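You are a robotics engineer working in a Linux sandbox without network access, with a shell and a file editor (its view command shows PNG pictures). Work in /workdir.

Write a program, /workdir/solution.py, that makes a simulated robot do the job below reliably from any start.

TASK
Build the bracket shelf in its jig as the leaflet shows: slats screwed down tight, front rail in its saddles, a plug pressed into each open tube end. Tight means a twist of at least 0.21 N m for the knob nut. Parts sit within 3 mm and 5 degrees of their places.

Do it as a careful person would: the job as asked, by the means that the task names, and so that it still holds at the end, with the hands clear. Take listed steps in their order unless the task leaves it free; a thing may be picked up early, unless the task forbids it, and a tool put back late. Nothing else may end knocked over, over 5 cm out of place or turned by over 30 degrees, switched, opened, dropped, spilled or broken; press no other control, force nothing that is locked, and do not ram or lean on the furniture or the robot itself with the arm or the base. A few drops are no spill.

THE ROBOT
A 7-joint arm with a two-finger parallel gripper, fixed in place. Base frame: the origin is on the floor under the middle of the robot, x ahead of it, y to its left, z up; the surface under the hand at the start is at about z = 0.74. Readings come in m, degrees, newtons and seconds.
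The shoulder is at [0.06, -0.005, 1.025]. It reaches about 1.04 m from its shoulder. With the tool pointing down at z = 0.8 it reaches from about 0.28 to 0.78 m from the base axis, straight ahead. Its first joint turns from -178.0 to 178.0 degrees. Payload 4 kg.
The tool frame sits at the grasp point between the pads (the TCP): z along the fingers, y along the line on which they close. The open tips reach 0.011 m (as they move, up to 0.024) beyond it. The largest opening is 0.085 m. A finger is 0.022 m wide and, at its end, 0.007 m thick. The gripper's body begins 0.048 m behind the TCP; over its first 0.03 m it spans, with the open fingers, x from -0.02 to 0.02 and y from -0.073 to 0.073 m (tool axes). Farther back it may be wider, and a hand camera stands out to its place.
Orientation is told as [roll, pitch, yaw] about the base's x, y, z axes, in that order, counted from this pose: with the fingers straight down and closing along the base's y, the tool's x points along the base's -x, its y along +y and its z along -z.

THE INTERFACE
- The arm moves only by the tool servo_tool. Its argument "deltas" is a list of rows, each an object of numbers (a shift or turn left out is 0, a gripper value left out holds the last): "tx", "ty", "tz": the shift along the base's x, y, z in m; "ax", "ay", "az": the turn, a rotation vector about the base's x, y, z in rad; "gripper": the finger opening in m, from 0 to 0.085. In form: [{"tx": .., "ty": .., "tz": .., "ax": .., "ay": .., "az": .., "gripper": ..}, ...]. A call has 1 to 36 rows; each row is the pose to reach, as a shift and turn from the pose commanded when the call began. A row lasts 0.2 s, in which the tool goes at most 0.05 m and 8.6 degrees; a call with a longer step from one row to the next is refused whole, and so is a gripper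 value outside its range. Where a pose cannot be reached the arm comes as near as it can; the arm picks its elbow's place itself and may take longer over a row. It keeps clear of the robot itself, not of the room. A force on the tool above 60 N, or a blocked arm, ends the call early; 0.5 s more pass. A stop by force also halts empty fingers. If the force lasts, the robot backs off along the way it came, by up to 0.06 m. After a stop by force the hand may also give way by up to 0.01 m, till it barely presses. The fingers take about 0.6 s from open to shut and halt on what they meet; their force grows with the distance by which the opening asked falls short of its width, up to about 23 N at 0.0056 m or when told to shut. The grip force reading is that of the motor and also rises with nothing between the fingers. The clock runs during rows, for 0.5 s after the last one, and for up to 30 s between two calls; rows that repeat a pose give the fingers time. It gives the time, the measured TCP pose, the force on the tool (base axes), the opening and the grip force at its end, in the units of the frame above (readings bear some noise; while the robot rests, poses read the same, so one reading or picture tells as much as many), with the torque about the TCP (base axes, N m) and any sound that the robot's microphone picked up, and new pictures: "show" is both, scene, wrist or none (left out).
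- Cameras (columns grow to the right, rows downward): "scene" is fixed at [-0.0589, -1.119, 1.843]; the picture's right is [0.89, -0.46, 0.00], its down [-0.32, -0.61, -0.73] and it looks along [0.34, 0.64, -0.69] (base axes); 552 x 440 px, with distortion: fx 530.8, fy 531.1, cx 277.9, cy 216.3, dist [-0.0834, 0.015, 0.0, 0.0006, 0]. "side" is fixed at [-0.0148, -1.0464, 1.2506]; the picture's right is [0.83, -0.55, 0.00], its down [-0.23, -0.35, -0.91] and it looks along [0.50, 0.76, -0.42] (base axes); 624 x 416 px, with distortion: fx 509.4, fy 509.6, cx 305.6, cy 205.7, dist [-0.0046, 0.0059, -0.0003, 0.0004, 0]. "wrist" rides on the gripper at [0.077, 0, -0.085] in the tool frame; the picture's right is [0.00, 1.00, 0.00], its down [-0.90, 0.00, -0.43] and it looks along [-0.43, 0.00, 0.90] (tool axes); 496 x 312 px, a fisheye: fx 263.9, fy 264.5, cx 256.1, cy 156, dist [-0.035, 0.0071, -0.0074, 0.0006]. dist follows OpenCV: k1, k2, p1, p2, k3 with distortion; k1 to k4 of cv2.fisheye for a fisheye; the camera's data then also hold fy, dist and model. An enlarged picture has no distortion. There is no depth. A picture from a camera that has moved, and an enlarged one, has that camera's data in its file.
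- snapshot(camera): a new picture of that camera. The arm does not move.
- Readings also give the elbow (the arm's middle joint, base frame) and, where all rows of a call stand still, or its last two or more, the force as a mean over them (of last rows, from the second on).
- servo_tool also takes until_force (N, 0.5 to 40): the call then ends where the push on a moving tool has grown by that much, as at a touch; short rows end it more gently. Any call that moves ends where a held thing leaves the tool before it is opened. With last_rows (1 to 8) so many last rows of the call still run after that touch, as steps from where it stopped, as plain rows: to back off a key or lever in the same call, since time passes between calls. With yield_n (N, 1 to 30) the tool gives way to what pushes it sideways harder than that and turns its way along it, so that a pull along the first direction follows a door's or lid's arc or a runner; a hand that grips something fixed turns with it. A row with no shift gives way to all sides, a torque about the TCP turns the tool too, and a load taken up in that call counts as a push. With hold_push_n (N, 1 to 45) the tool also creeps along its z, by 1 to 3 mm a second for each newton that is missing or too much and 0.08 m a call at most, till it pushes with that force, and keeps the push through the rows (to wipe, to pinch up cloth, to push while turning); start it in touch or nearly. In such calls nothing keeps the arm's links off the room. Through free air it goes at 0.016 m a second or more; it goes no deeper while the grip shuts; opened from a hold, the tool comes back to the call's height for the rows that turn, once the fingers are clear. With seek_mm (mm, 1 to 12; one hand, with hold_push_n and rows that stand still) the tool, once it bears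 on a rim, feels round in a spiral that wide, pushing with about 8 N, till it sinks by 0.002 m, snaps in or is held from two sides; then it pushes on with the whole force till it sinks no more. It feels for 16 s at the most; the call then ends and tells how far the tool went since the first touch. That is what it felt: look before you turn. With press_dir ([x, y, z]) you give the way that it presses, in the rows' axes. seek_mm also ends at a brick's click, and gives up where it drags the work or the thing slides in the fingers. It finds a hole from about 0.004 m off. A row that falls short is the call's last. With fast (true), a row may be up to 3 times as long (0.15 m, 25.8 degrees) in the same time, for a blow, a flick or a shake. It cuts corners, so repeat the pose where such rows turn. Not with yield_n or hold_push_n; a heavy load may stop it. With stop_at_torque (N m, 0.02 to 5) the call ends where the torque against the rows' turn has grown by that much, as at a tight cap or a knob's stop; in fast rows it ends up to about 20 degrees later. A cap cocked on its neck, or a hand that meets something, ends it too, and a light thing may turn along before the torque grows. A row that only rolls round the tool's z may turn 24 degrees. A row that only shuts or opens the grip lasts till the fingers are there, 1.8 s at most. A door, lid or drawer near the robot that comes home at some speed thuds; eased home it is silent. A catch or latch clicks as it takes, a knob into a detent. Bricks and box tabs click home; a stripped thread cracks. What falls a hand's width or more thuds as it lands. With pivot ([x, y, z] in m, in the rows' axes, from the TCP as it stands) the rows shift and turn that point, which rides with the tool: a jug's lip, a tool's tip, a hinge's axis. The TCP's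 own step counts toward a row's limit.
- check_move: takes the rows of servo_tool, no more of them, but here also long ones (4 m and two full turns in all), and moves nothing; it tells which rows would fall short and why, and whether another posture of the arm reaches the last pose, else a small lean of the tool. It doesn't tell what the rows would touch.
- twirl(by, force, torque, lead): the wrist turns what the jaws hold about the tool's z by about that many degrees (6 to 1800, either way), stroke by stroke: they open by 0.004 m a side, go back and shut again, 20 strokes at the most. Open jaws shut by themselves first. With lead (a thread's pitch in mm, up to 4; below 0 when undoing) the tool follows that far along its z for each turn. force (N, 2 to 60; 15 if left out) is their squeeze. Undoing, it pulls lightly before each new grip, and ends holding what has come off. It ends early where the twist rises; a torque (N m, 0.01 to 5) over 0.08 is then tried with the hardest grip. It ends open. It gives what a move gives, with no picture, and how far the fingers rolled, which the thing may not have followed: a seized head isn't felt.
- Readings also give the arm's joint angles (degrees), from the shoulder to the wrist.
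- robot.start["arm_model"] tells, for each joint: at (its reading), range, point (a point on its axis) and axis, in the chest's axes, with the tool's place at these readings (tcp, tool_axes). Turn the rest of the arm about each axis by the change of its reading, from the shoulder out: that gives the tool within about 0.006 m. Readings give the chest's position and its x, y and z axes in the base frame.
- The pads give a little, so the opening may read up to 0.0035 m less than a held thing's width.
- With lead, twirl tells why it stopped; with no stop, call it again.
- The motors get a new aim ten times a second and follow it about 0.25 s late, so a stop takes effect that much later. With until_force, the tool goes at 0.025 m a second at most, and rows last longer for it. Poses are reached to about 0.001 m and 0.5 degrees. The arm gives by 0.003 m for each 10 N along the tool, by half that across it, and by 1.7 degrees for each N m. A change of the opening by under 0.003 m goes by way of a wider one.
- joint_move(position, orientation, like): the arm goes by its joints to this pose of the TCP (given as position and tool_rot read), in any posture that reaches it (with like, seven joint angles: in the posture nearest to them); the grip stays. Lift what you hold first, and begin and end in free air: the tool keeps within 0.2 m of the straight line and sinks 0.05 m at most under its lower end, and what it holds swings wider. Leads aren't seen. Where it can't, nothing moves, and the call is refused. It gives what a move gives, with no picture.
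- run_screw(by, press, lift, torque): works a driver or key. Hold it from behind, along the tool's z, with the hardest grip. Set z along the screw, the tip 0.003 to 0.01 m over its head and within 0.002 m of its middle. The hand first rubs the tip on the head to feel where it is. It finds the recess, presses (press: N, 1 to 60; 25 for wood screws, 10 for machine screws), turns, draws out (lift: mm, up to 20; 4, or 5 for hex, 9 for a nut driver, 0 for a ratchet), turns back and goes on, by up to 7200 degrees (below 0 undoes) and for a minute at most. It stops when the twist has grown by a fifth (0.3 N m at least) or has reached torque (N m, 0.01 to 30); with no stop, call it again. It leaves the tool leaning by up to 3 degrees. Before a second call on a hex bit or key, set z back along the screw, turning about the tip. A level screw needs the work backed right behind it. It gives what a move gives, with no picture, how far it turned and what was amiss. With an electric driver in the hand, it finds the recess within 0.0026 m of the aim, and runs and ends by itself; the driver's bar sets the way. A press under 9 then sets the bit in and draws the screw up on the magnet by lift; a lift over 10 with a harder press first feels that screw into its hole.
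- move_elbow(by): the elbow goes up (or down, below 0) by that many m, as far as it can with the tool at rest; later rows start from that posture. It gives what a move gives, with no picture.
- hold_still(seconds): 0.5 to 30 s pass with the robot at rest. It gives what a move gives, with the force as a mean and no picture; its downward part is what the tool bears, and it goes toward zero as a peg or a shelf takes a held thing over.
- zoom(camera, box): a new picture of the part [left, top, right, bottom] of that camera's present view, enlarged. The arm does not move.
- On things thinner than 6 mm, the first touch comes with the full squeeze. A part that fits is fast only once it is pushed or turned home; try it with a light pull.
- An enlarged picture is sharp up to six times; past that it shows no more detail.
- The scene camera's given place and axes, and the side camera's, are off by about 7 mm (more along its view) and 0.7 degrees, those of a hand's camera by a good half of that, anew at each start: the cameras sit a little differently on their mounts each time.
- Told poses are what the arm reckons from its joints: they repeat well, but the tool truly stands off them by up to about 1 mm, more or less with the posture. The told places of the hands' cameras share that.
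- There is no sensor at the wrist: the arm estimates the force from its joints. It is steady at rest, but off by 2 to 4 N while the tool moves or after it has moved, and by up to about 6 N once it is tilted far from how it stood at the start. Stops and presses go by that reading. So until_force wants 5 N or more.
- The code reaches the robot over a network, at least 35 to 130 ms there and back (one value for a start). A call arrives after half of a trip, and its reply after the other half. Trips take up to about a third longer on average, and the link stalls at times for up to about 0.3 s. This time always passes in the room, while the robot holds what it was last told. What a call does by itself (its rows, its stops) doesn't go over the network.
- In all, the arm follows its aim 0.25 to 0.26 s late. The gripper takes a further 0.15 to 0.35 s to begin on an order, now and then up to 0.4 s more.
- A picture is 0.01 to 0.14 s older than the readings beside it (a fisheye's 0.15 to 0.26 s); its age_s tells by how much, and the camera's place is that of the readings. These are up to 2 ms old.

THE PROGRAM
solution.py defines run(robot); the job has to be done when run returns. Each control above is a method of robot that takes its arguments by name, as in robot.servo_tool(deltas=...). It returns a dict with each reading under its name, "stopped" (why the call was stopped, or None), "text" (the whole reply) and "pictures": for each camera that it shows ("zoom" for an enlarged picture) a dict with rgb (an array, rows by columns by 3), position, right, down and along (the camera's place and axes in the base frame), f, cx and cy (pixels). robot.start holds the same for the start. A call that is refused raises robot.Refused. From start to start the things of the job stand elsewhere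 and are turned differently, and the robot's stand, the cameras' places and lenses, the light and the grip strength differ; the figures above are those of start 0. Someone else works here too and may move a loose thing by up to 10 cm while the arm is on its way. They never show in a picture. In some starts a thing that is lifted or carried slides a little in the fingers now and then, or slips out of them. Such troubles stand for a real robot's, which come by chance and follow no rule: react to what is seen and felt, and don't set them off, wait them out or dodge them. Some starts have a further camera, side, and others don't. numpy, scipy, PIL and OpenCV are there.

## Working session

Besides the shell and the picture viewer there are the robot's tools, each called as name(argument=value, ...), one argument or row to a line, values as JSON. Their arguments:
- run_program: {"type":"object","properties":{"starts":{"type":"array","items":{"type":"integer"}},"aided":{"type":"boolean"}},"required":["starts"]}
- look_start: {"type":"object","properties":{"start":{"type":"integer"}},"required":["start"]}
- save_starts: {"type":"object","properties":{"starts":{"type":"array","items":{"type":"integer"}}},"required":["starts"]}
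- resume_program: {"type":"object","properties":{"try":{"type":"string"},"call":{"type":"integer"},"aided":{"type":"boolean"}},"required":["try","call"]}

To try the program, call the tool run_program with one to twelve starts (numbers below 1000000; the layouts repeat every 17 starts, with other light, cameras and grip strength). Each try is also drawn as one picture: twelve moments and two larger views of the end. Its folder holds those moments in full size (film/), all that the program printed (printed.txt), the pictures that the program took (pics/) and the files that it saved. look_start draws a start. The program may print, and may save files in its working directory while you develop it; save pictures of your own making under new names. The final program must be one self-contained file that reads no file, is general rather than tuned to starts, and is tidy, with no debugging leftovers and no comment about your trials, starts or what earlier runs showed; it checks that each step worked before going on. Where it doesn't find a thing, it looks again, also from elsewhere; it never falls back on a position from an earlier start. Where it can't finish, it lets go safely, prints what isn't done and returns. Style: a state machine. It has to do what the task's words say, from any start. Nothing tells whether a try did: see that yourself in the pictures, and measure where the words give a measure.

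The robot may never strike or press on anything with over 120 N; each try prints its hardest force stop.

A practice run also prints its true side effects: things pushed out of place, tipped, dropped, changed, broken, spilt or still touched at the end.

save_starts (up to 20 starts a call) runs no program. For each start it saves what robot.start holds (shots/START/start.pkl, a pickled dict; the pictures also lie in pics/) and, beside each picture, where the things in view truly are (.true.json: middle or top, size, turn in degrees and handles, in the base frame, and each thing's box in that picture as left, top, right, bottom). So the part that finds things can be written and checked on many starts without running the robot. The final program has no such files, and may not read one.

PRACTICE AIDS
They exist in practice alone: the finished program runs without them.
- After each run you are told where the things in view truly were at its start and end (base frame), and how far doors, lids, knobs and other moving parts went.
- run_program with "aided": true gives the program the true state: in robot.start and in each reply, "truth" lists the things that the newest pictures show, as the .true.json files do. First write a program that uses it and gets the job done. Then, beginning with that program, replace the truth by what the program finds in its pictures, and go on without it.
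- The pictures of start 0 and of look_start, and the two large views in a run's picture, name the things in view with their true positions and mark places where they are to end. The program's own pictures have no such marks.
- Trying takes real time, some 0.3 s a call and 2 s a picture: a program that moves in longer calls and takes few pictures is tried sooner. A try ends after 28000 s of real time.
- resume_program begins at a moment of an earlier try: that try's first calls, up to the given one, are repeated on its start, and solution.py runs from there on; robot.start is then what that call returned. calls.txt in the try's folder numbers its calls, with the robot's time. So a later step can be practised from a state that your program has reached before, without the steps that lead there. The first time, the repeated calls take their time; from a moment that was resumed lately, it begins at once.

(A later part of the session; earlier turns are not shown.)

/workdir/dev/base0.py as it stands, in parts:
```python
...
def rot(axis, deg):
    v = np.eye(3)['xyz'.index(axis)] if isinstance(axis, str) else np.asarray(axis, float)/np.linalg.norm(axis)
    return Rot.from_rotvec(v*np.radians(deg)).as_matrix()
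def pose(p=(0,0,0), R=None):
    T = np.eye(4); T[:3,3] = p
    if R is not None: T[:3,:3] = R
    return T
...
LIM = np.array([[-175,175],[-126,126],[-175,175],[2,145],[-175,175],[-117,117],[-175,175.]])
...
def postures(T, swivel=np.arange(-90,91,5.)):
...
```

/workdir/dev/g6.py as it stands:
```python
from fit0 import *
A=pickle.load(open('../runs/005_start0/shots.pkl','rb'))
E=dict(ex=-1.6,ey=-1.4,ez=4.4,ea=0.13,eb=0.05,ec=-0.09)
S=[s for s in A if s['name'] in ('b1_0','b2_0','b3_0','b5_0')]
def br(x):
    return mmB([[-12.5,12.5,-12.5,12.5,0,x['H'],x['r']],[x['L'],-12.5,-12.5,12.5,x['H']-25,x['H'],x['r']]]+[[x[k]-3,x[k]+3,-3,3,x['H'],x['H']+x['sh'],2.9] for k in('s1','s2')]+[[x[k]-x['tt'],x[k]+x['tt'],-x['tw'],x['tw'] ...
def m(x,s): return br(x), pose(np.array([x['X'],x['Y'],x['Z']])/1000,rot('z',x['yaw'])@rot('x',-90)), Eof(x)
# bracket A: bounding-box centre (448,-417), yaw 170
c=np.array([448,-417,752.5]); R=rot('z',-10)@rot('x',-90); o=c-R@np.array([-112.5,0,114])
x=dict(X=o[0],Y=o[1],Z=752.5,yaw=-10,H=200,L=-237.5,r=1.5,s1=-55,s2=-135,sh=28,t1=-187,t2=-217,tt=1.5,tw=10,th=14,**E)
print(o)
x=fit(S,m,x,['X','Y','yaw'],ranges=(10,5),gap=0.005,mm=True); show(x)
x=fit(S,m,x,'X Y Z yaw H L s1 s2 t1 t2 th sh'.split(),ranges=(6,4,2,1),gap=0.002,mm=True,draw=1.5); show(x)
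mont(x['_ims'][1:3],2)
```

View /workdir/runs/008_start0/film.png

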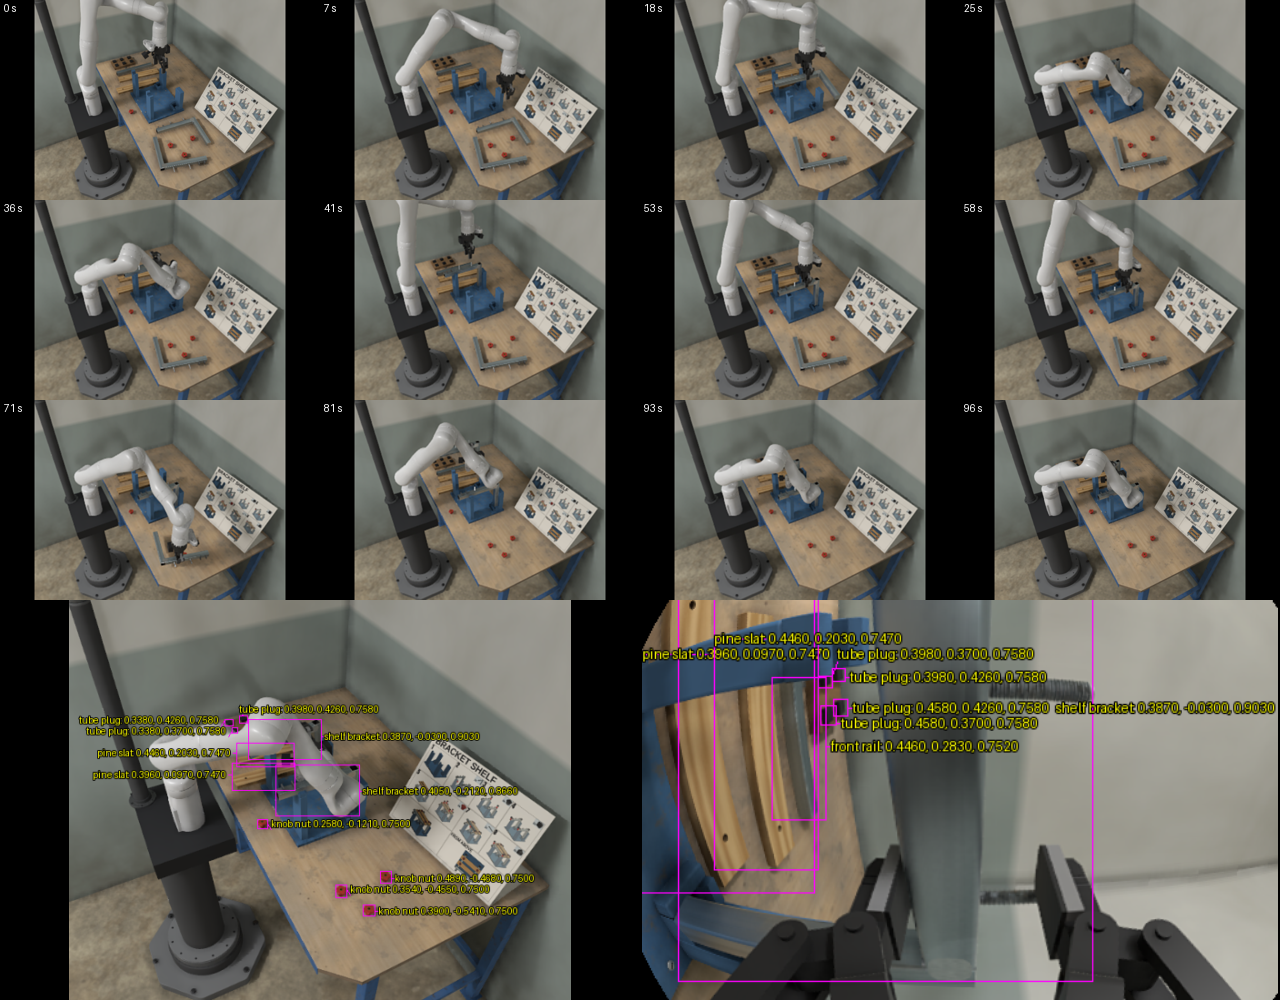

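```bash
cd /workdir; for r in 006 007; do echo == $r; cat runs/${r}_start0/printed.txt | cut -c1-230 | head -40; ls runs/${r}_start0; done; cat dev/g8.py; cat dev/mont.py
```

```text
== 006
over t 7.3 p [0.3292, -0.5743, 0.8271] [0.0, -0.1, -14.7] err [ 0.1 -0.2  0.7] F [-0.3, 1.1, 0.0] M [-0.19, -0.14, 0.12] w 0.0451 0.1 q [-64.1, 55.3, 2.3, 58.5, -2.2, 66.1, -128.4]  
at t 9.0 p [0.3293, -0.574, 0.7672] [0.0, -0.1, -14.7] err [0.2 0.1 0.8] F [-1.3, 0.4, 0.9] M [-0.1, -0.33, 0.19] w 0.0451 0.1 q [-64.5, 59.7, 1.2, 61.0, -1.3, 59.3, -128.9]  
grip t 11.6 p [0.3292, -0.5742, 0.7673] [0.1, -0.1, -14.7] err [ 0.1 -0.1  0.9] F [-0.5, 0.4, 2.2] M [0.22, -0.23, 0.2] w 0.0248 23.2 q [-64.5, 59.7, 1.2, 60.8, -1.3, 59.4, -128.9]  
no readings dict_keys(['stopped', 'text', '1.22 times; it has an f, cx and cy of its own', 'pictures'])
lift t 13.8 p [0.3293, -0.5748, 0.8163] [-0.1, 0.2, -14.6] err [ 0.2 -0.7 -0.1] F [-0.3, -0.1, -4.7] M [-0.27, -0.19, -0.04] w 0.0248 22.9 q [-64.1, 56.2, 2.0, 58.7, -1.6, 65.1, -128.8]  
no readings dict_keys(['stopped', 'text', '1.22 times; it has an f, cx and cy of its own', 'pictures'])
Traceback (most recent call last):
  File "solution.py", line 148, in run
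    a.jmove(Q,best_posture(Q,best_posture(S@G))); a.cmd=a.T; a.say('turned')
    ~~~~~~~^^^^^^^^^^^^^^^^^^^^^^^^^^^^^^^^^^^^^
  File "solution.py", line 62, in jmove
    s.r = s.robot.joint_move(position=[float(x) for x in goal[:3,3]], orientation=[float(x) for x in rpy(goal)], **kw)
          ~~~~~~~~~~~~~~~~~~^^^^^^^^^^^^^^^^^^^^^^^^^^^^^^^^^^^^^^^^^^^^^^^^^^^^^^^^^^^^^^^^^^^^^^^^^^^^^^^^^^^^^^^^^^
Refused: it found no way there; nothing moved
calls.txt
film
film.png
pics
printed.txt
solution.py
== 007
   swing: want [ -65.   51.   -0.   26.    0.  103. -130.] got [-57.5, 52.3, 36.0, 26.4, -29.1, 105.4, -121.2] False
over t 6.7 p [0.3292, -0.5742, 0.8274] [-0.2, 0.1, -14.9] err [ 0.1 -0.1  1. ] F [-0.2, 0.5, -1.0] M [-0.03, -0.14, 0.09] w 0.0451 0.2 q [-50.7, 58.0, 34.3, 59.5, -30.3, 70.3, -113.1]  
at t 8.5 p [0.329, -0.5742, 0.767] [-0.2, 0.1, -14.9] err [-0.1 -0.1  0.6] F [-0.7, 2.4, 0.3] M [-0.3, -0.17, 0.12] w 0.0451 0.1 q [-51.0, 62.3, 32.9, 61.9, -32.2, 63.9, -111.8]  
grip t 11.5 p [0.329, -0.5739, 0.7673] [-0.2, 0.1, -14.8] err [-0.1  0.2  0.9] F [-1.0, 2.0, 1.1] M [-0.27, -0.18, 0.23] w 0.0248 22.1 q [-51.0, 62.3, 32.9, 61.9, -32.2, 64.0, -111.7]  
lift t 13.7 p [0.3288, -0.5748, 0.8172] [-0.6, 0.0, -14.9] err [-0.3 -0.7  0.8] F [-0.9, 0.5, -5.0] M [-0.38, -0.26, -0.06] w 0.0248 22.9 q [-50.6, 58.4, 34.2, 60.6, -30.7, 68.5, -112.8]  
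   swing: want [-62.  49. -34.  98. -46.  97.  46.] got [-63.2, 56.6, 32.3, 6.1, -30.8, 117.8, -127.1] True
turned t 17.2 p [0.3306, -0.5736, 1.0898] [-0.1, -0.5, -13.8] err [0. 0. 0.] F [0.8, 1.1, -5.1] M [-0.4, 0.13, 0.03] w 0.0248 22.9 q [-63.2, 56.6, 32.3, 6.1, -30.8, 117.8, -127.1]  
hover t 19.2 p [0.3453, -0.4774, 1.0694] [-6.2, 18.0, -34.8] err [ -81.1 -471.1   94.9] F [-0.8, 1.7, -7.4] M [-0.7, -0.05, 0.13] w 0.0248 23.0 q [-48.7, 50.9, 19.4, 26.4, -1.2, 117.5, -151.3]  
hover2 t 21.0 p [0.3523, -0.4765, 1.0704] [-6.5, 17.3, -34.9] err [ -88.8 -470.2   95.9] F [-1.3, 2.3, -6.3] M [-0.76, -0.13, 0.17] w 0.0248 22.7 q [-47.1, 51.2, 24.4, 26.0, -5.1, 117.4, -150.8]  
down t 23.2 p [0.3526, -0.4765, 1.0334] [-6.6, 17.2, -34.9] err [ -88.8 -470.2   96.9] F [-0.1, 1.5, -6.3] M [-0.52, 0.03, 0.19] w 0.0248 22.7 q [-45.2, 49.8, 24.6, 36.2, -4.8, 108.9, -151.3]  
[-0.0892 -0.0939 -0.4702] 526, -0.4765, 1.0334]
tool_rot: [-6.6, 17.2, -34.9]
ft_force: [-0.1, 1.5, -6.3]
ft_torque: [-0.52, 0.03, 0.19]
gripper_width: 0.0248
grip_force: 22.7
joint angles: [-45.2, 49.8, 24.6, 36.2, -4.8, 108.9, -151.3]
elbow: [0.283, -0.2331, 1.295]
joints allow a turn about the tool's z of: [30.0, -350.0]

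held t 24.4 p [0.3523, -0.4766, 1.0328] [-6.5, 17.3, -34.9] err [ -89.1 -470.3   96.3] F [0.4, 1.8, -6.5] M [-0.61, 0.08, 0.22] w 0.0248 22.7 q [-45.2, 49.8, 24.6, 36.3, -4.8, 108.8, -151.3]  
open t 26.4 p [0.3528, -0.4764, 1.0323] [-6.5, 17.3, -34.9] err [ -88.6 -470.1   95.8] F [0.3, 0.8, 0.5] M [-0.39, 0.09, 0.23] w 0.0448 0.2 q [-45.2, 49.9, 24.6, 36.3, -4.8, 108.8, -151.3]  
   swing: want [-49.  20.  -0.  85. -15.  61.  49.] got [-67.0, 22.3, -26.9, 84.1, -2.5, 59.8, 38.4] False
over t 38.6 p [0.4621, -0.346, 0.8247] [0.1, 20.0, 174.3] err [-0.   0.  -0.4] F [-0.6, 0.4, 0.4] M [-0.18, -0.14, 0.22] w 0.0448 0.0 q [-63.3, 39.2, -22.0, 104.1, 1.4, 23.6, 40.8]  
at t 40.1 p [0.483, -0.3484, 0.7681] [0.1, 20.0, 174.3] err [ 0.5 -0.4 -0.7] F [-0.8, -0.4, 1.7] M [0.04, -0.08, 0.21] w 0.0448 0.0 q [-59.4, 46.7, -19.3, 102.5, 2.5, 17.3, 39.8]  
grip t 43.0 p [0.4831, -0.348, 0.7693] [0.1, 20.1, 174.3] err [0.6 0.  0.5] F [0.3, 1.7, 3.1] M [0.17, -0.21, 0.11] w 0.0248 23.1 q [-59.5, 46.6, -19.4, 102.6, 2.4, 17.3, 39.8]  
lift t 45.2 p [0.4829, -0.3481, 0.8191] [-0.4, 20.0, 174.0] err [ 0.4 -0.1  0.3] F [-0.8, 0.9, -7.4] M [0.14, -0.22, -0.18] w 0.0248 23.2 q [-60.8, 41.2, -21.0, 101.0, 1.3, 24.5, 39.5]  
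   swing: want [-87.  61. -47.  77. -37. 102.  29.] got [-81.8, 58.2, -35.4, 75.6, -42.6, 106.3, 34.7] False
turned t 51.3 p [0.4181, -0.2296, 1.0802] [-89.4, 0.3, 160.0] err [0. 0. 0.] F [-0.9, -3.8, -6.6] M [0.12, 0.11, 0.33] w 0.0248 22.6 q [-81.8, 58.2, -35.4, 75.6, -42.6, 106.3, 34.7]  
hover t 53.3 p [0.4189, -0.2286, 0.9742] [-90.3, -0.3, 159.9] err [ 0.3  0.  -0.3] F [-0.7, -3.1, -5.4] M [0.02, 0.24, 0.37] w 0.0248 22.8 q [-80.2, 68.5, -32.0, 76.1, -37.3, 101.8, 43.4]  
hover2 t 54.6 p [0.4341, -0.2284, 0.9738] [-90.3, -0.3, 159.9] err [ 0.8  0.2 -0.7] F [-0.7, -4.4, -5.1] M [-0.29, 0.29, 0.32] w 0.0248 23.5 q [-78.7, 69.1, -32.2, 74.3, -38.2, 101.5, 42.3]  
down t 55.9 p [0.4341, -0.228, 0.9692] [-90.5, -0.1, 160.1] err [0. 0. 0.] F [-2.3, -3.3, -4.1] M [0.05, 0.14, 0.32] w 0.0248 23.1 q [-78.5, 69.7, -32.1, 74.1, -37.9, 101.5, 42.9] STOP stopped in row 4: the force on the tool chang
[ 0.0002 -0.0297  0.0008] 1, -0.228, 0.9692]
tool_rot: [-90.5, -0.1, 160.1]
ft_force: [-2.3, -3.3, -4.1]
ft_torque: [0.05, 0.14, 0.32]
gripper_width: 0.0248
grip_force: 23.1
joint angles: [-78.5, 69.7, -32.1, 74.1, -37.9, 101.5, 42.9]
elbow: [0.132, -0.3871, 1.1739]
calls.txt
film
film.png
pics
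printed.txt
shots.pkl
solution.py
exec(open('g6.py').read().split('# bracket A')[0])
import io,contextlib
A=[s for s in pickle.load(open('../runs/007_start0/shots.pkl','rb')) if s['name'] in ('g','l','h1')]
ims=[]
for i,s in enumerate(A):
    tilt=0 if i<3 else 20; cam=1
    G=pose([-0.078,0.0125-0.003-0.011*np.sin(np.radians(tilt)),0.1875], rot('z',-tilt)@np.array([[cam,0,0],[0,0,-cam],[0,1,0]]).T)@pose([0,0,-0.0234])
    Tt=camT(s)@inv(CAM); c=pose([-0.078,0,0.1875])
    def m(x,s): return br(x), Tt@inv(G)@c@twist(np.r_[np.array([x['X'],x['Y'],x['Z']])/1000,np.radians([x['a'],x['b'],x['c']])])@inv(c), Eof(x)
    for c0 in ((0,) if i<4 else (0,-10,-20)):
        x=dict(X=0,Y=0,Z=0,a=0,b=0,c=c0,H=200,L=-237.5,r=1.5,s1=-55,s2=-135,sh=28,t1=-187,t2=-220,tt=2,tw=10,th=13,**E)
        f=io.StringIO()
        with contextlib.redirect_stdout(f): x=fit([s],m,x,list('XYZabc'),ranges=(14,10,6,3,2),gap=0.002,draw=1)
        print(s['name'],c0,f.getvalue().split('\n')[-2],end=' '); show(x,list('XYZabc'))
    ims+=x['_ims']
mont(ims,3)
import sys,pickle,cv2,numpy as np
def mont(ims,cols=3,names=None,out='/workdir/pics/m.png',scale=1):
    ims=[cv2.resize(i,None,fx=scale,fy=scale,interpolation=cv2.INTER_CUBIC if scale>1 else cv2.INTER_AREA) if scale!=1 else i.copy() for i in ims]
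    h=max(i.shape[0] for i in ims); w=max(i.shape[1] for i in ims); rows=(len(ims)+cols-1)//cols
    W=np.zeros((rows*h,cols*w,3),np.uint8)
    for k,i in enumerate(ims):
        i=np.ascontiguousarray(i)
        if names: cv2.putText(i,names[k],(4,14),cv2.FONT_HERSHEY_SIMPLEX,0.5,(255,255,0),1)
        W[(k//cols)*h:(k//cols)*h+i.shape[0],(k%cols)*w:(k%cols)*w+i.shape[1]]=i
    cv2.imwrite(out,W[...,::-1])
if __name__=='__main__':
    S=pickle.load(open(sys.argv[1],'rb'))
    pre=sys.argv[2].split(',')
    S=[s for s in S if any(s['name'].startswith(p) for p in pre)]
    mont([s['rgb'] for s in S],int(sys.argv[3]) if len(sys.argv)>3 else 3,[s['name'] for s in S],scale=float(sys.argv[4]) if len(sys.argv)>4 else 1)
    print([(s['name'],s['rgb'].shape,s['f']) for s in S][:4])
```

```bash
cd /workdir; cat dev/fit0.py; cat dev/g6.py; cat dev/g9.py; python3 -c "
import pickle;d=pickle.load(open('dev/jigs.pkl','rb'));print(type(d));print(d)" | head -40
```

```text
exec(open('base0.py').read())
from scipy.optimize import least_squares
from mont import mont
def camT(p): return pose(p['position'], Rot.from_matrix(np.array([p['right'],p['down'],p['along']]).T).as_matrix())
def xf(T,X): return X@T[:3,:3].T+T[:3,3]
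def twist(x): return pose(x[:3],Rot.from_rotvec(x[3:6]).as_matrix())
def px(p,c): return c[:,:2]/c[:,2:]*p['f']+[p['cx'],p['cy']]
def samples(B, counts=None, gap=0.004):
    # B rows: x0,x1,y0,y1,z0,z1,r
    P=[];N1=[];N2=[];R=[];I=np.eye(3); cs=[];k=0;ids=[]
    for bi,b in enumerate(B):
        lo,hi,r=np.array(b[0:6:2]),np.array(b[1:6:2]),b[6]
        for a in range(3):
            i,j=(a+1)%3,(a+2)%3
            m=min(r+0.001,0.3*(hi[a]-lo[a]))
            n=max(2,int((hi[a]-lo[a])/gap)) if counts is None else counts[k]; k+=1; cs.append(n)
            for si in(0,1):
                for sj in(0,1):
                    p=np.zeros((n,3)); p[:,a]=np.linspace(lo[a]+m,hi[a]-m,n); p[:,i]=(lo,hi)[si][i]; p[:,j]=(lo,hi)[sj][j]
                    P.append(p);N1.append(np.tile(I[i]*(2*si-1),(n,1)));N2.append(np.tile(I[j]*(2*sj-1),(n,1)));R.append(np.full(n,r));ids.append(np.full(n,bi*100+a*10+si*2+sj))
    return np.vstack(P),np.vstack(N1),np.vstack(N2),np.concatenate(R),cs,np.concatenate(ids)
def inside(B,X):
    B=np.array(B); return ((X[:,None]>B[:,0:6:2])&(X[:,None]<B[:,1:6:2])).all(2).any(1)
def blocked(B,X,c,shrink=0):
    B=np.array(B); d=c-X; d[np.abs(d)<1e-9]=1e-9
    t0=(B[:,0:6:2]+shrink-X[:,None])/d[:,None]; t1=(B[:,1:6:2]-shrink-X[:,None])/d[:,None]
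    a=np.minimum(t0,t1).max(2); b=np.maximum(t0,t1).min(2)
    return ((a<b)&(b>0)&(a<1)).any(1)
def hand_boxes(w):
    out=[]
    for s in(1,-1):
        for x,y0,y1,z0,z1 in[(0.014,-0.002,0.02,-0.03,0.026),(0.022,-0.004,0.04,-0.06,-0.012)]:
            y=sorted([s*(w/2+y0),s*(w/2+y1)]); out.append([-x,x,*y,z0,z1,0])
    out.append([-0.04,0.04,-0.075,0.075,-0.12,-0.05,0]); return out
def contour(P,N1,N2,R,c):
    v=c-P; v/=np.linalg.norm(v,axis=1)[:,None]; a=(N1*v).sum(1); b=(N2*v).sum(1)
    sil=(a>0)!=(b>0); n=np.where(sil[:,None],N1*np.abs(b)[:,None]+N2*np.abs(a)[:,None],N1+N2); n/=np.linalg.norm(n,axis=1)[:,None]
    return P+R[:,None]*(n-N1-N2), n, sil, (a>0)|(b>0), np.minimum(np.abs(a),np.abs(b))
def search(img,u,n,rng,tl=2):
    s=np.arange(-rng-1,rng+1.01,0.5); t=np.c_[-n[:,1],n[:,0]]
    prof=0
    for k in range(-tl,tl+1):
        q=(u+k*t)[:,None]+s[None,:,None]*n[:,None]; prof=prof+cv2.remap(img,q[...,0].astype(np.float32),q[...,1].astype(np.float32),cv2.INTER_LINEAR,borderMode=cv2.BORDER_REPLICATE)
    prof=prof/(2*tl+1); g=np.linalg.norm(prof[:,2:]-prof[:,:-2],axis=2); s=s[1:-1]
    pk=np.zeros_like(g); pk[:,1:-1]=np.where((g[:,1:-1]>=g[:,2:])&(g[:,1:-1]>g[:,:-2]),g[:,1:-1],0)
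    j=(pk*np.exp(-0.5*(s/rng)**2)).argmax(1); i=np.arange(len(u)); ok=pk[i,j]>0; j=np.clip(j,1,len(s)-2)
    a,b,c=g[i,j-1],g[i,j],g[i,j+1]; off=s[j]+0.25*(a-c)/np.minimum(a-2*b+c,-1e-6)
    return off, b*ok
def fit(shots, model, x0, free, ranges=(8,5,3,2), gap=0.004, crease=0.5, draw=None, mm=False, prior=None, others=None):
    """model(x, shot) -> (boxes, T_world_obj, E)"""
    x=dict(x0); 
    for s in shots:
        if 'img' not in s: s['img']=cv2.GaussianBlur(s['rgb'].astype(np.float32),(0,0),0.7)
    def cam(s,T,E): return inv(T)@s['tool']@E@inv(s['tool'])@camT(s)
    for rng in ranges:
        obs=[]
        for s in shots:
            B,T,E=model(x,s); P,N1,N2,R,cs,ids=samples(B,gap=gap); e=2e-4
            keep=~(inside(B,P+e*N1-e*N2)|inside(B,P-e*N1+e*N2)|inside(B,P+e*N1+e*N2))
            C=cam(s,T,E); X,n,sil,vis,graze=contour(P,N1,N2,R,C[:3,3]); keep&=vis&(sil|(crease>0))
            keep&=~blocked(B,P+e*(N1+N2),C[:3,3])
            if others: keep&=~others(x,s,xf(T,P),(T@C)[:3,3])
            Ht=inv(s['tool'])@T; keep&=~blocked(hand_boxes(s['grip']),xf(Ht,P),(Ht@C)[:3,3])
            Ci=inv(C); c=xf(Ci,X); keep&=c[:,2]>0.02; u=px(s,c); h,w=s['rgb'].shape[:2]
            keep&=(u>4).all(1)&(u<[w-5,h-5]).all(1); k=np.flatnonzero(keep)
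            if not len(k): continue
            t=px(s,xf(Ci,X[k]+1e-3*np.cross(N1[k],N2[k])))-u[k]; nn=np.c_[-t[:,1],t[:,0]]/np.linalg.norm(t,axis=1)[:,None]
            r=rng*s['f']/np.median(c[k,2])/1000 if mm else rng
            off,g=search(s['img'],u[k],nn,max(r,2)); good=g>3
            wt=np.where(sil[k],1,crease)*np.clip(g/15,0,1)
            obs.append((s,cs,k[good],(u[k]+off[:,None]*nn)[good],nn[good],wt[good],ids[k[good]]))
        def res(v,split=False):
            y=dict(x); y.update(zip(free,v)); out=[];cache={}
            for s,cs,k,u,nn,wt,_ in obs:
                B,T,E=model(y,s); key=str(B)
                if key not in cache: cache[key]=samples(B,cs)
                P,N1,N2,R=[a[k] for a in cache[key][:4]]; C=cam(s,T,E); X=contour(P,N1,N2,R,C[:3,3])[0]
                out.append(((px(s,xf(inv(C),X))-u)*nn).sum(1)*(1 if split else wt))
            if split: return out
            if prior: out.append(np.array([(y[k]-x0[k])/prior[k] for k in prior]))
            return np.concatenate(out)
        r=least_squares(res,[x[k] for k in free],loss='cauchy',f_scale=max(0.5,rng/6),max_nfev=12,diff_step=None,x_scale='jac')
        x.update(zip(free,r.x)); print('rng',rng,'n',len(r.fun),'med',np.median(np.abs(r.fun)).round(3))
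    if draw:
        ims=[]
        for (s,cs,k,u,nn,wt,ids),e in zip(obs,res(r.x,True)):
            im=cv2.resize(s['rgb'],None,fx=draw,fy=draw,interpolation=cv2.INTER_CUBIC)
            for a,ee,n in zip(u,e,nn):
                q=(a+ee*n+0.5)*draw-0.5; cv2.circle(im,tuple(np.round(q*8).astype(int)),8,(0,255,0) if abs(ee)<0.7 else (255,255,0) if abs(ee)<1.5 else (255,0,0),-1,shift=3)
            ims.append(im)
        x['_ims']=ims; x['_res']=[(o[0]['name'],np.median(np.abs(e)).round(2)) for o,e in zip(obs,res(r.x,True))]
    return x
def Eof(x): return pose(CAM[:3,3])@twist(np.r_[[x['ex'],x['ey'],x['ez']],np.radians([x['ea'],x['eb'],x['ec']])*1000]/1000)@pose(-CAM[:3,3])
def mmB(B): return [[v/1000 for v in b] for b in B]
def show(x,keys=None): print({k:round(float(v),2) for k,v in x.items() if k[0]!='_' and (keys is None or k in keys)})
def jig_boxes(x):
    g=lambda k:x[k]
    B=[[g('px0'),g('px1'),-g('py'),g('py'),0,g('pz'),g('r')]]
    for s in(1,-1):
        y=s*g('sy'); w=g('w')
        B+=[[g('fx0'),g('fx1'),y-w,y+w,g('pz'),g('fz'),g('r')],
            [g('fx0'),g('fx1'),y-w,y-g('ei'),g('fz'),g('ez1'),g('r')],[g('fx0'),g('fx1'),y+g('ei'),y+w,g('fz'),g('ez1'),g('r')],
            [g('bx0'),g('bx1'),y-w,y+w,g('pz'),g('bz'),g('r')],
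            [g('sx0'),g('sx1'),y-w,y+w,g('pz'),g('sz'),g('r2')],
            [g('sx1'),g('bx0'),y-w,y-g('si'),g('pz'),g('sz'),g('r2')],[g('sx1'),g('bx0'),y+g('si'),y+w,g('pz'),g('sz'),g('r2')]]
    return mmB(B)
def jig_model(x,s): return jig_boxes(x), pose(np.array([x['X'],x['Y'],x['Z']])/1000,rot('z',x['yaw'])), Eof(x)
from fit0 import *
A=pickle.load(open('../runs/005_start0/shots.pkl','rb'))
E=dict(ex=-1.6,ey=-1.4,ez=4.4,ea=0.13,eb=0.05,ec=-0.09)
S=[s for s in A if s['name'] in ('b1_0','b2_0','b3_0','b5_0')]
def br(x):
    return mmB([[-12.5,12.5,-12.5,12.5,0,x['H'],x['r']],[x['L'],-12.5,-12.5,12.5,x['H']-25,x['H'],x['r']]]+[[x[k]-3,x[k]+3,-3,3,x['H'],x['H']+x['sh'],2.9] for k in('s1','s2')]+[[x[k]-x['tt'],x[k]+x['tt'],-x['tw'],x['tw'],x['H'],x['H']+x['th'],0.3] for k in('t1','t2')])
def m(x,s): return br(x), pose(np.array([x['X'],x['Y'],x['Z']])/1000,rot('z',x['yaw'])@rot('x',-90)), Eof(x)
# bracket A: bounding-box centre (448,-417), yaw 170
c=np.array([448,-417,752.5]); R=rot('z',-10)@rot('x',-90); o=c-R@np.array([-112.5,0,114])
x=dict(X=o[0],Y=o[1],Z=752.5,yaw=-10,H=200,L=-237.5,r=1.5,s1=-55,s2=-135,sh=28,t1=-187,t2=-217,tt=1.5,tw=10,th=14,**E)
print(o)
x=fit(S,m,x,['X','Y','yaw'],ranges=(10,5),gap=0.005,mm=True); show(x)
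x=fit(S,m,x,'X Y Z yaw H L s1 s2 t1 t2 th sh'.split(),ranges=(6,4,2,1),gap=0.002,mm=True,draw=1.5); show(x)
mont(x['_ims'][1:3],2)
from fit0 import *
import json
JX=dict(px0=-200,px1=45,py=150,pz=12,r=1.5,r2=2,sy=110,w=28,fx0=-182,fx1=-160.5,fz=187,ez1=202,ei=13,bx0=13,bx1=39.5,bz=152,sx0=-28.3,sx1=-13.5,sz=34,si=13)
B=np.array(jig_boxes(JX))
def project(p,X):
    T=camT(p); c=(X-T[:3,3])@T[:3,:3]; a=c[...,:2]/np.maximum(c[...,2:],1e-6); r2=(a*a).sum(-1,keepdims=True); k=p['dist']
    if p['model']=='fisheye':
        r=np.sqrt(r2)+1e-9; t=np.arctan(r); a=a/r*t*(1+k[0]*t**2+k[1]*t**4+k[2]*t**6+k[3]*t**8)
    else: a=a*(1+k[0]*r2+k[1]*r2**2)
    return a*[p['f'],p['fy']]+[p['cx'],p['cy']]
from scipy.optimize import minimize
out={}
for i in range(17):
    s=pickle.load(open(f'../shots/{i}/start.pkl','rb'))
    t=[x for x in json.load(open(f'../shots/{i}/pics/000_scene.true.json'))['things'] if x['name']=='tube plug']
    yaw=t[0]['yaw']+90; pl=np.array(t[0]['centre'][:2]); R=rot('z',yaw)[:2,:2]; pb=R.T@pl
    ps=[s['pictures'][k] for k in('scene','side','wrist')]
    ms=[]
    for p in ps:
        im=p['rgb'].astype(float)+8; ms.append(np.log(im[...,2]/im[...,0])>0.4)
    def cost(v):
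        T=pose([v[0]/1000,v[1]/1000,0.74],rot('z',v[2])); c=0
        for p,m in zip(ps[:2],ms):
            sil=np.zeros(m.shape,np.uint8)
            for b in B:
                X=np.array([[x,y,z] for x in b[:2] for y in b[2:4] for z in b[4:6]])
                cv2.fillConvexPoly(sil,cv2.convexHull(np.round(project(p,xf(T,X))*8).astype(np.int32)),1,shift=3)
            c-=(sil*(2.0*m-1)).sum()
        return c
    g=R@(pb+[0.1815,-0.528])*1000; best=min(([g[0]+dx,g[1]+dy,yaw] for dx in range(-60,61,20) for dy in range(-60,61,20)),key=cost)
    r=minimize(cost,best,method='Nelder-Mead',options=dict(initial_simplex=np.array(best)+np.vstack([np.zeros(3),np.diag([10,10,4])]),xatol=0.3,fatol=3))
    v=r.x; jb=R.T@v[:2]/1000; out[i]=(v[0]/1000,v[1]/1000,v[2]); J=pose([v[0]/1000,v[1]/1000,0.74],rot('z',v[2]))
    res=[]
    for side in (1,-1):
        G=pose([-0.078,-0.014,0.1875], np.array([[-1,0,0],[0,0,1],[0,1,0]]).T)
        q=best_posture(J@pose([0,0.11*side,0.012])@G); q2=best_posture(J@pose([0,0.11*side,0.012])@G@pose(R=rot('z',180)))
        res.append((None if q is None else np.round(q).astype(int), q2 is not None))
    print(i,yaw,np.round(v,1),'bench',np.round(jb,3),'rel',np.round(jb-pb,3),res)
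pickle.dump(out,open('jigs.pkl','wb'))
<class 'dict'>
{0: (np.float64(0.5193951501589038), np.float64(-0.09721548038756518), np.float64(-1.1704911666751507)), 1: (np.float64(0.4333715432740811), np.float64(-0.4387657464012051), np.float64(-45.21714061245716)), 2: (np.float64(0.3816180871581664), np.float64(-0.4385412856955918), np.float64(-45.5282156192212)), 3: (np.float64(0.5014353839929486), np.float64(-0.359733130175567), np.float64(-44.718655765217775)), 4: (np.float64(0.4249224595897504), np.float64(-0.4340722341199644), np.float64(-43.78052852077611)), 5: (np.float64(0.5259488441725853), np.float64(0.06311115882304724), np.float64(-0.47370725035137395)), 6: (np.float64(0.5255316708724499), np.float64(-0.041912882888119556), np.float64(-0.18286499752026414)), 7: (np.float64(0.4145281038934759), np.float64(-0.4781866468203814), np.float64(-44.80263625736223)), 8: (np.float64(0.3733663844533442), np.float64(-0.4450195428721708), np.float64(-45.71791119802008)), 9: (np.float64(0.43230949271596203), np.float64(-0.4372323291323728), np.float64(-43.02115186118759)), 10: (np.float64(0.4168690516292541), np.float64(-0.40483479833789304), np.float64(-45.94212986061956)), 11: (np.float64(0.5367594436831665), np.float64(0.05180322192108964), np.float64(0.8987523343726886)), 12: (np.float64(0.3626524254402671), np.float64(-0.43764822597359376), np.float64(-45.13279861682954)), 13: (np.float64(0.464142722601763), np.float64(-0.3299312407398669), np.float64(-44.64402594376742)), 14: (np.float64(0.36546083752808023), np.float64(-0.43749803724470143), np.float64(-44.701850006191904)), 15: (np.float64(0.5667419750102198), np.float64(0.04572007111080606), np.float64(1.0495887351167237)), 16: (np.float64(0.5010786661082858), np.float64(-0.4616563363508551), np.float64(-46.044217844903486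))}
```

```bash
cd /workdir/dev; python3 g8.py; cat > h1.py <<'E'
exec(open('base0.py').read())
Js=pickle.load(open('jigs.pkl','rb'))
for i,(x,y,yaw) in Js.items():
    yaw=round(yaw/45)*45
    J=pose([x,y,0.74],rot('z',yaw)); out=[]
    for tilt in (0,5,10,15,20,25,30,40):
        best=99
        for dz in (0,0.04):
            G=pose([-0.076,0.0095,0.1875], rot('z',-tilt)@np.array([[1,0,0],[0,0,-1],[0,1,0]]).T)@pose([0,0,-0.0234])
            T=J@pose([0,-0.11,0.012+dz])@G
            Q,E=postures(T,np.arange(-120,121,3.))
            if not len(Q): best=-99; continue
            m=np.minimum(Q-LIM[:,0],LIM[:,1]-Q)[:,:6].min(1); m[E[:,2]<0.9]=-99
            best=min(best,m.max())
        out.append(int(best))
    print(i,yaw,np.round(rot('z',-yaw)@[x,y,0],3)[:2],out)
E
python3 h1.py; python3 - <<'E'
import pickle
s=pickle.load(open('../shots/0/start.pkl','rb')); print(s['arm_model']['range'])
E
```

```text
g 0 rng 2 n 123 med 0.289 {'X': 0.1, 'Y': -3.68, 'Z': -0.84, 'a': -1.38, 'b': -0.77, 'c': 5.94}
l 0 rng 2 n 130 med 0.126 {'X': 1.11, 'Y': 0.81, 'Z': 0.03, 'a': 1.46, 'b': -0.01, 'c': 1.35}
h1 0 rng 2 n 118 med 0.244 {'X': 0.49, 'Y': 1.92, 'Z': -0.02, 'a': 3.85, 'b': 0.2, 'c': 3.58}
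g 0 rng 2 n 203 med 0.206 {'X': 0.31, 'Y': 2.61, 'Z': 0.18, 'a': 0.14, 'b': -0.13, 'c': 0.85}
l 0 rng 2 n 190 med 0.466 {'X': -1.63, 'Y': 2.09, 'Z': 0.04, 'a': 1.5, 'b': -0.49, 'c': -14.36}
l -10 rng 2 n 166 med 0.588 {'X': -1.84, 'Y': 1.54, 'Z': -0.45, 'a': -0.65, 'b': -0.4, 'c': -14.33}
l -20 rng 2 n 137 med 0.461 {'X': -1.8, 'Y': 1.65, 'Z': -0.6, 'a': -1.33, 'b': -0.32, 'c': -14.33}
h1 0 rng 2 n 162 med 0.422 {'X': -3.94, 'Y': -2.76, 'Z': -0.84, 'a': -7.72, 'b': 2.16, 'c': -10.04}
h1 -10 rng 2 n 165 med 0.41 {'X': -3.91, 'Y': -2.76, 'Z': -0.83, 'a': -7.75, 'b': 2.19, 'c': -10.07}
h1 -20 rng 2 n 145 med 0.175 {'X': -1.83, 'Y': 3.48, 'Z': -0.39, 'a': -0.81, 'b': 0.27, 'c': -20.42}
0 0 [ 0.519 -0.097] [4, 10, 16, 23, 29, 35, 41, 46]
1 -45 [ 0.617 -0.004] [5, 13, 22, 30, 37, 42, 46, 48]
2 -45 [ 0.58 -0.04] [0, 9, 16, 24, 32, 38, 43, 48]
3 -45 [0.609 0.1  ] [27, 34, 40, 44, 48, 47, 42, 30]
4 -45 [ 0.607 -0.006] [5, 14, 22, 30, 36, 42, 46, 47]
5 0 [0.526 0.063] [34, 39, 44, 43, 38, 33, 28, 18]
6 0 [ 0.526 -0.042] [15, 21, 27, 33, 38, 43, 46, 36]
7 -45 [ 0.631 -0.045] [-99, 0, 11, 20, 29, 36, 41, 48]
8 -45 [ 0.579 -0.051] [-2, 6, 14, 22, 30, 36, 42, 48]
9 -45 [ 0.615 -0.003] [5, 14, 22, 30, 37, 42, 46, 47]
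10 -45 [0.581 0.009] [12, 19, 26, 33, 39, 44, 48, 41]
11 0 [0.537 0.052] [32, 37, 42, 46, 41, 36, 31, 21]
12 -45 [ 0.566 -0.053] [-1, 7, 14, 22, 29, 36, 41, 48]
13 -45 [0.561 0.095] [30, 36, 41, 45, 47, 41, 36, 25]
14 -45 [ 0.568 -0.051] [0, 7, 15, 22, 30, 36, 42, 48]
15 0 [0.567 0.046] [29, 35, 40, 45, 46, 41, 35, 25]
16 -45 [0.681 0.028] [0, 12, 22, 31, 38, 44, 48, 51]
[[-175.0, 175.0], [-126.0, 126.0], [-175.0, 175.0], [2.0, 145.0], [-175.0, 175.0], [-117.0, 117.0], [-175.0, 175.0]]
```

View /workdir/pics/m.png

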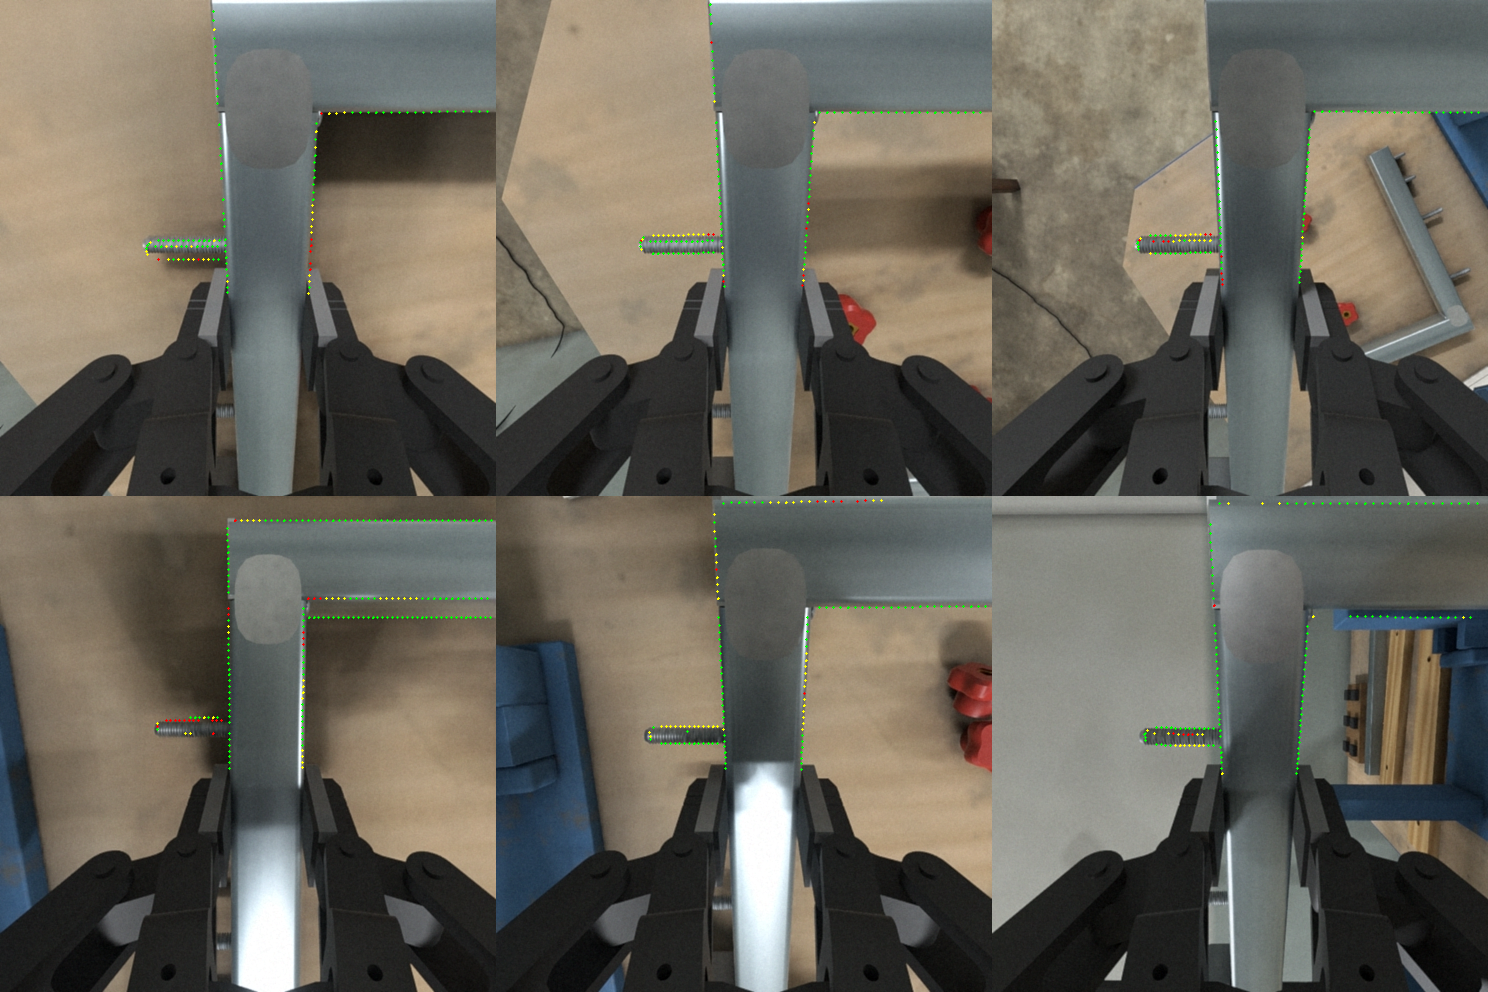

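```bash
cd /workdir/dev; cat > h1.py <<'E'
exec(open('base0.py').read())
Js=pickle.load(open('jigs.pkl','rb'))
for i,(x,y,yaw) in Js.items():
    yaw=round(yaw/45)*45
    J=pose([x,y,0.74],rot('z',yaw)); out=[]
    for gx,dx in ((-0.076,0),(-0.076,-0.045),(-0.076,-0.055),(-0.076,-0.065)):
        best=99
        for dz in (0,0.03):
            G=pose([gx,0.0095,0.1875], np.array([[1,0,0],[0,0,-1],[0,1,0]]).T)@pose([0,0,-0.0234])
            T=J@pose([dx,-0.11,0.012+dz])@G
            Q,E=postures(T,np.arange(-120,121,3.))
            if not len(Q): best=-99; continue
            m=np.minimum(Q-LIM[:,0],LIM[:,1]-Q)[:,:6].min(1); m[E[:,2]<0.9]=-99
            best=min(best,m.max())
        out.append(int(best))
    print(i,yaw,np.round(rot('z',-yaw)@[x,y,0],3)[:2],out,np.round(Q[m.argmax()]),np.round(E[m.argmax()],2))
E
python3 h1.py
```

```text
0 0 [ 0.519 -0.097] [4, 5, 6, 6] [-86.  90. -80.  65.  -0. 111.  10.] [ 0.09 -0.42  1.02]
1 -45 [ 0.617 -0.004] [5, 10, 11, 11] [-117.   92.  -83.   57.   -0.  105.    8.] [-0.13 -0.38  1.01]
2 -45 [ 0.58 -0.04] [0, 5, 5, 6] [-121.   92.  -83.   55.    0.  110.    8.] [-0.15 -0.36  1.01]
3 -45 [0.609 0.1  ] [27, 30, 31, 31] [-119.   91.  -82.   79.   -1.   85.    8.] [-0.14 -0.37  1.01]
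4 -45 [ 0.607 -0.006] [5, 10, 11, 11] [ 62. -92.  98.  58.  -0. 105.   8.] [-0.14 -0.37  1.01]
5 0 [0.526 0.063] [34, 35, 35, 36] [-87.  89. -79.  97.  -1.  81.  11.] [ 0.08 -0.42  1.03]
6 0 [ 0.526 -0.042] [15, 16, 16, 16] [-87.  90. -79.  77.  -1. 100.  10.] [ 0.08 -0.42  1.03]
7 -45 [ 0.631 -0.045] [-99, -1, 0, 1] [-112.   93.  -83.   41.   -0.  115.    7.] [-0.1  -0.39  1.01]
8 -45 [ 0.579 -0.051] [-2, 2, 3, 4] [-120.   92.  -83.   53.    0.  112.    8.] [-0.15 -0.36  1.01]
9 -45 [ 0.615 -0.003] [5, 10, 11, 12] [-117.   92.  -83.   57.   -0.  105.    8.] [-0.13 -0.37  1.01]
10 -45 [0.581 0.009] [12, 15, 15, 16] [-122.   92.  -82.   67.    0.  100.    8.] [-0.17 -0.35  1.01]
11 0 [0.537 0.052] [32, 33, 33, 33] [-86.  91. -81.  93.   1.  83.   9.] [ 0.09 -0.42  1.02]
12 -45 [ 0.566 -0.053] [-1, 3, 3, 4] [-122.   92.  -83.   55.    0.  112.    8.] [-0.16 -0.36  1.01]
13 -45 [0.561 0.095] [30, 32, 32, 33] [-126.   91.  -82.   87.   -0.   84.    8.] [-0.18 -0.34  1.02]
14 -45 [ 0.568 -0.051] [0, 3, 4, 4] [-122.   92.  -83.   55.    0.  112.    8.] [-0.16 -0.36  1.01]
15 0 [0.567 0.046] [29, 31, 31, 32] [ 98. -91.  98.  88.   0.  85.   8.] [ 0.12 -0.42  1.02]
16 -45 [0.681 0.028] [0, 10, 11, 12] [ 72. -93.  94.  49.   1. 104.   6.] [-0.07 -0.4   1.  ]
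```

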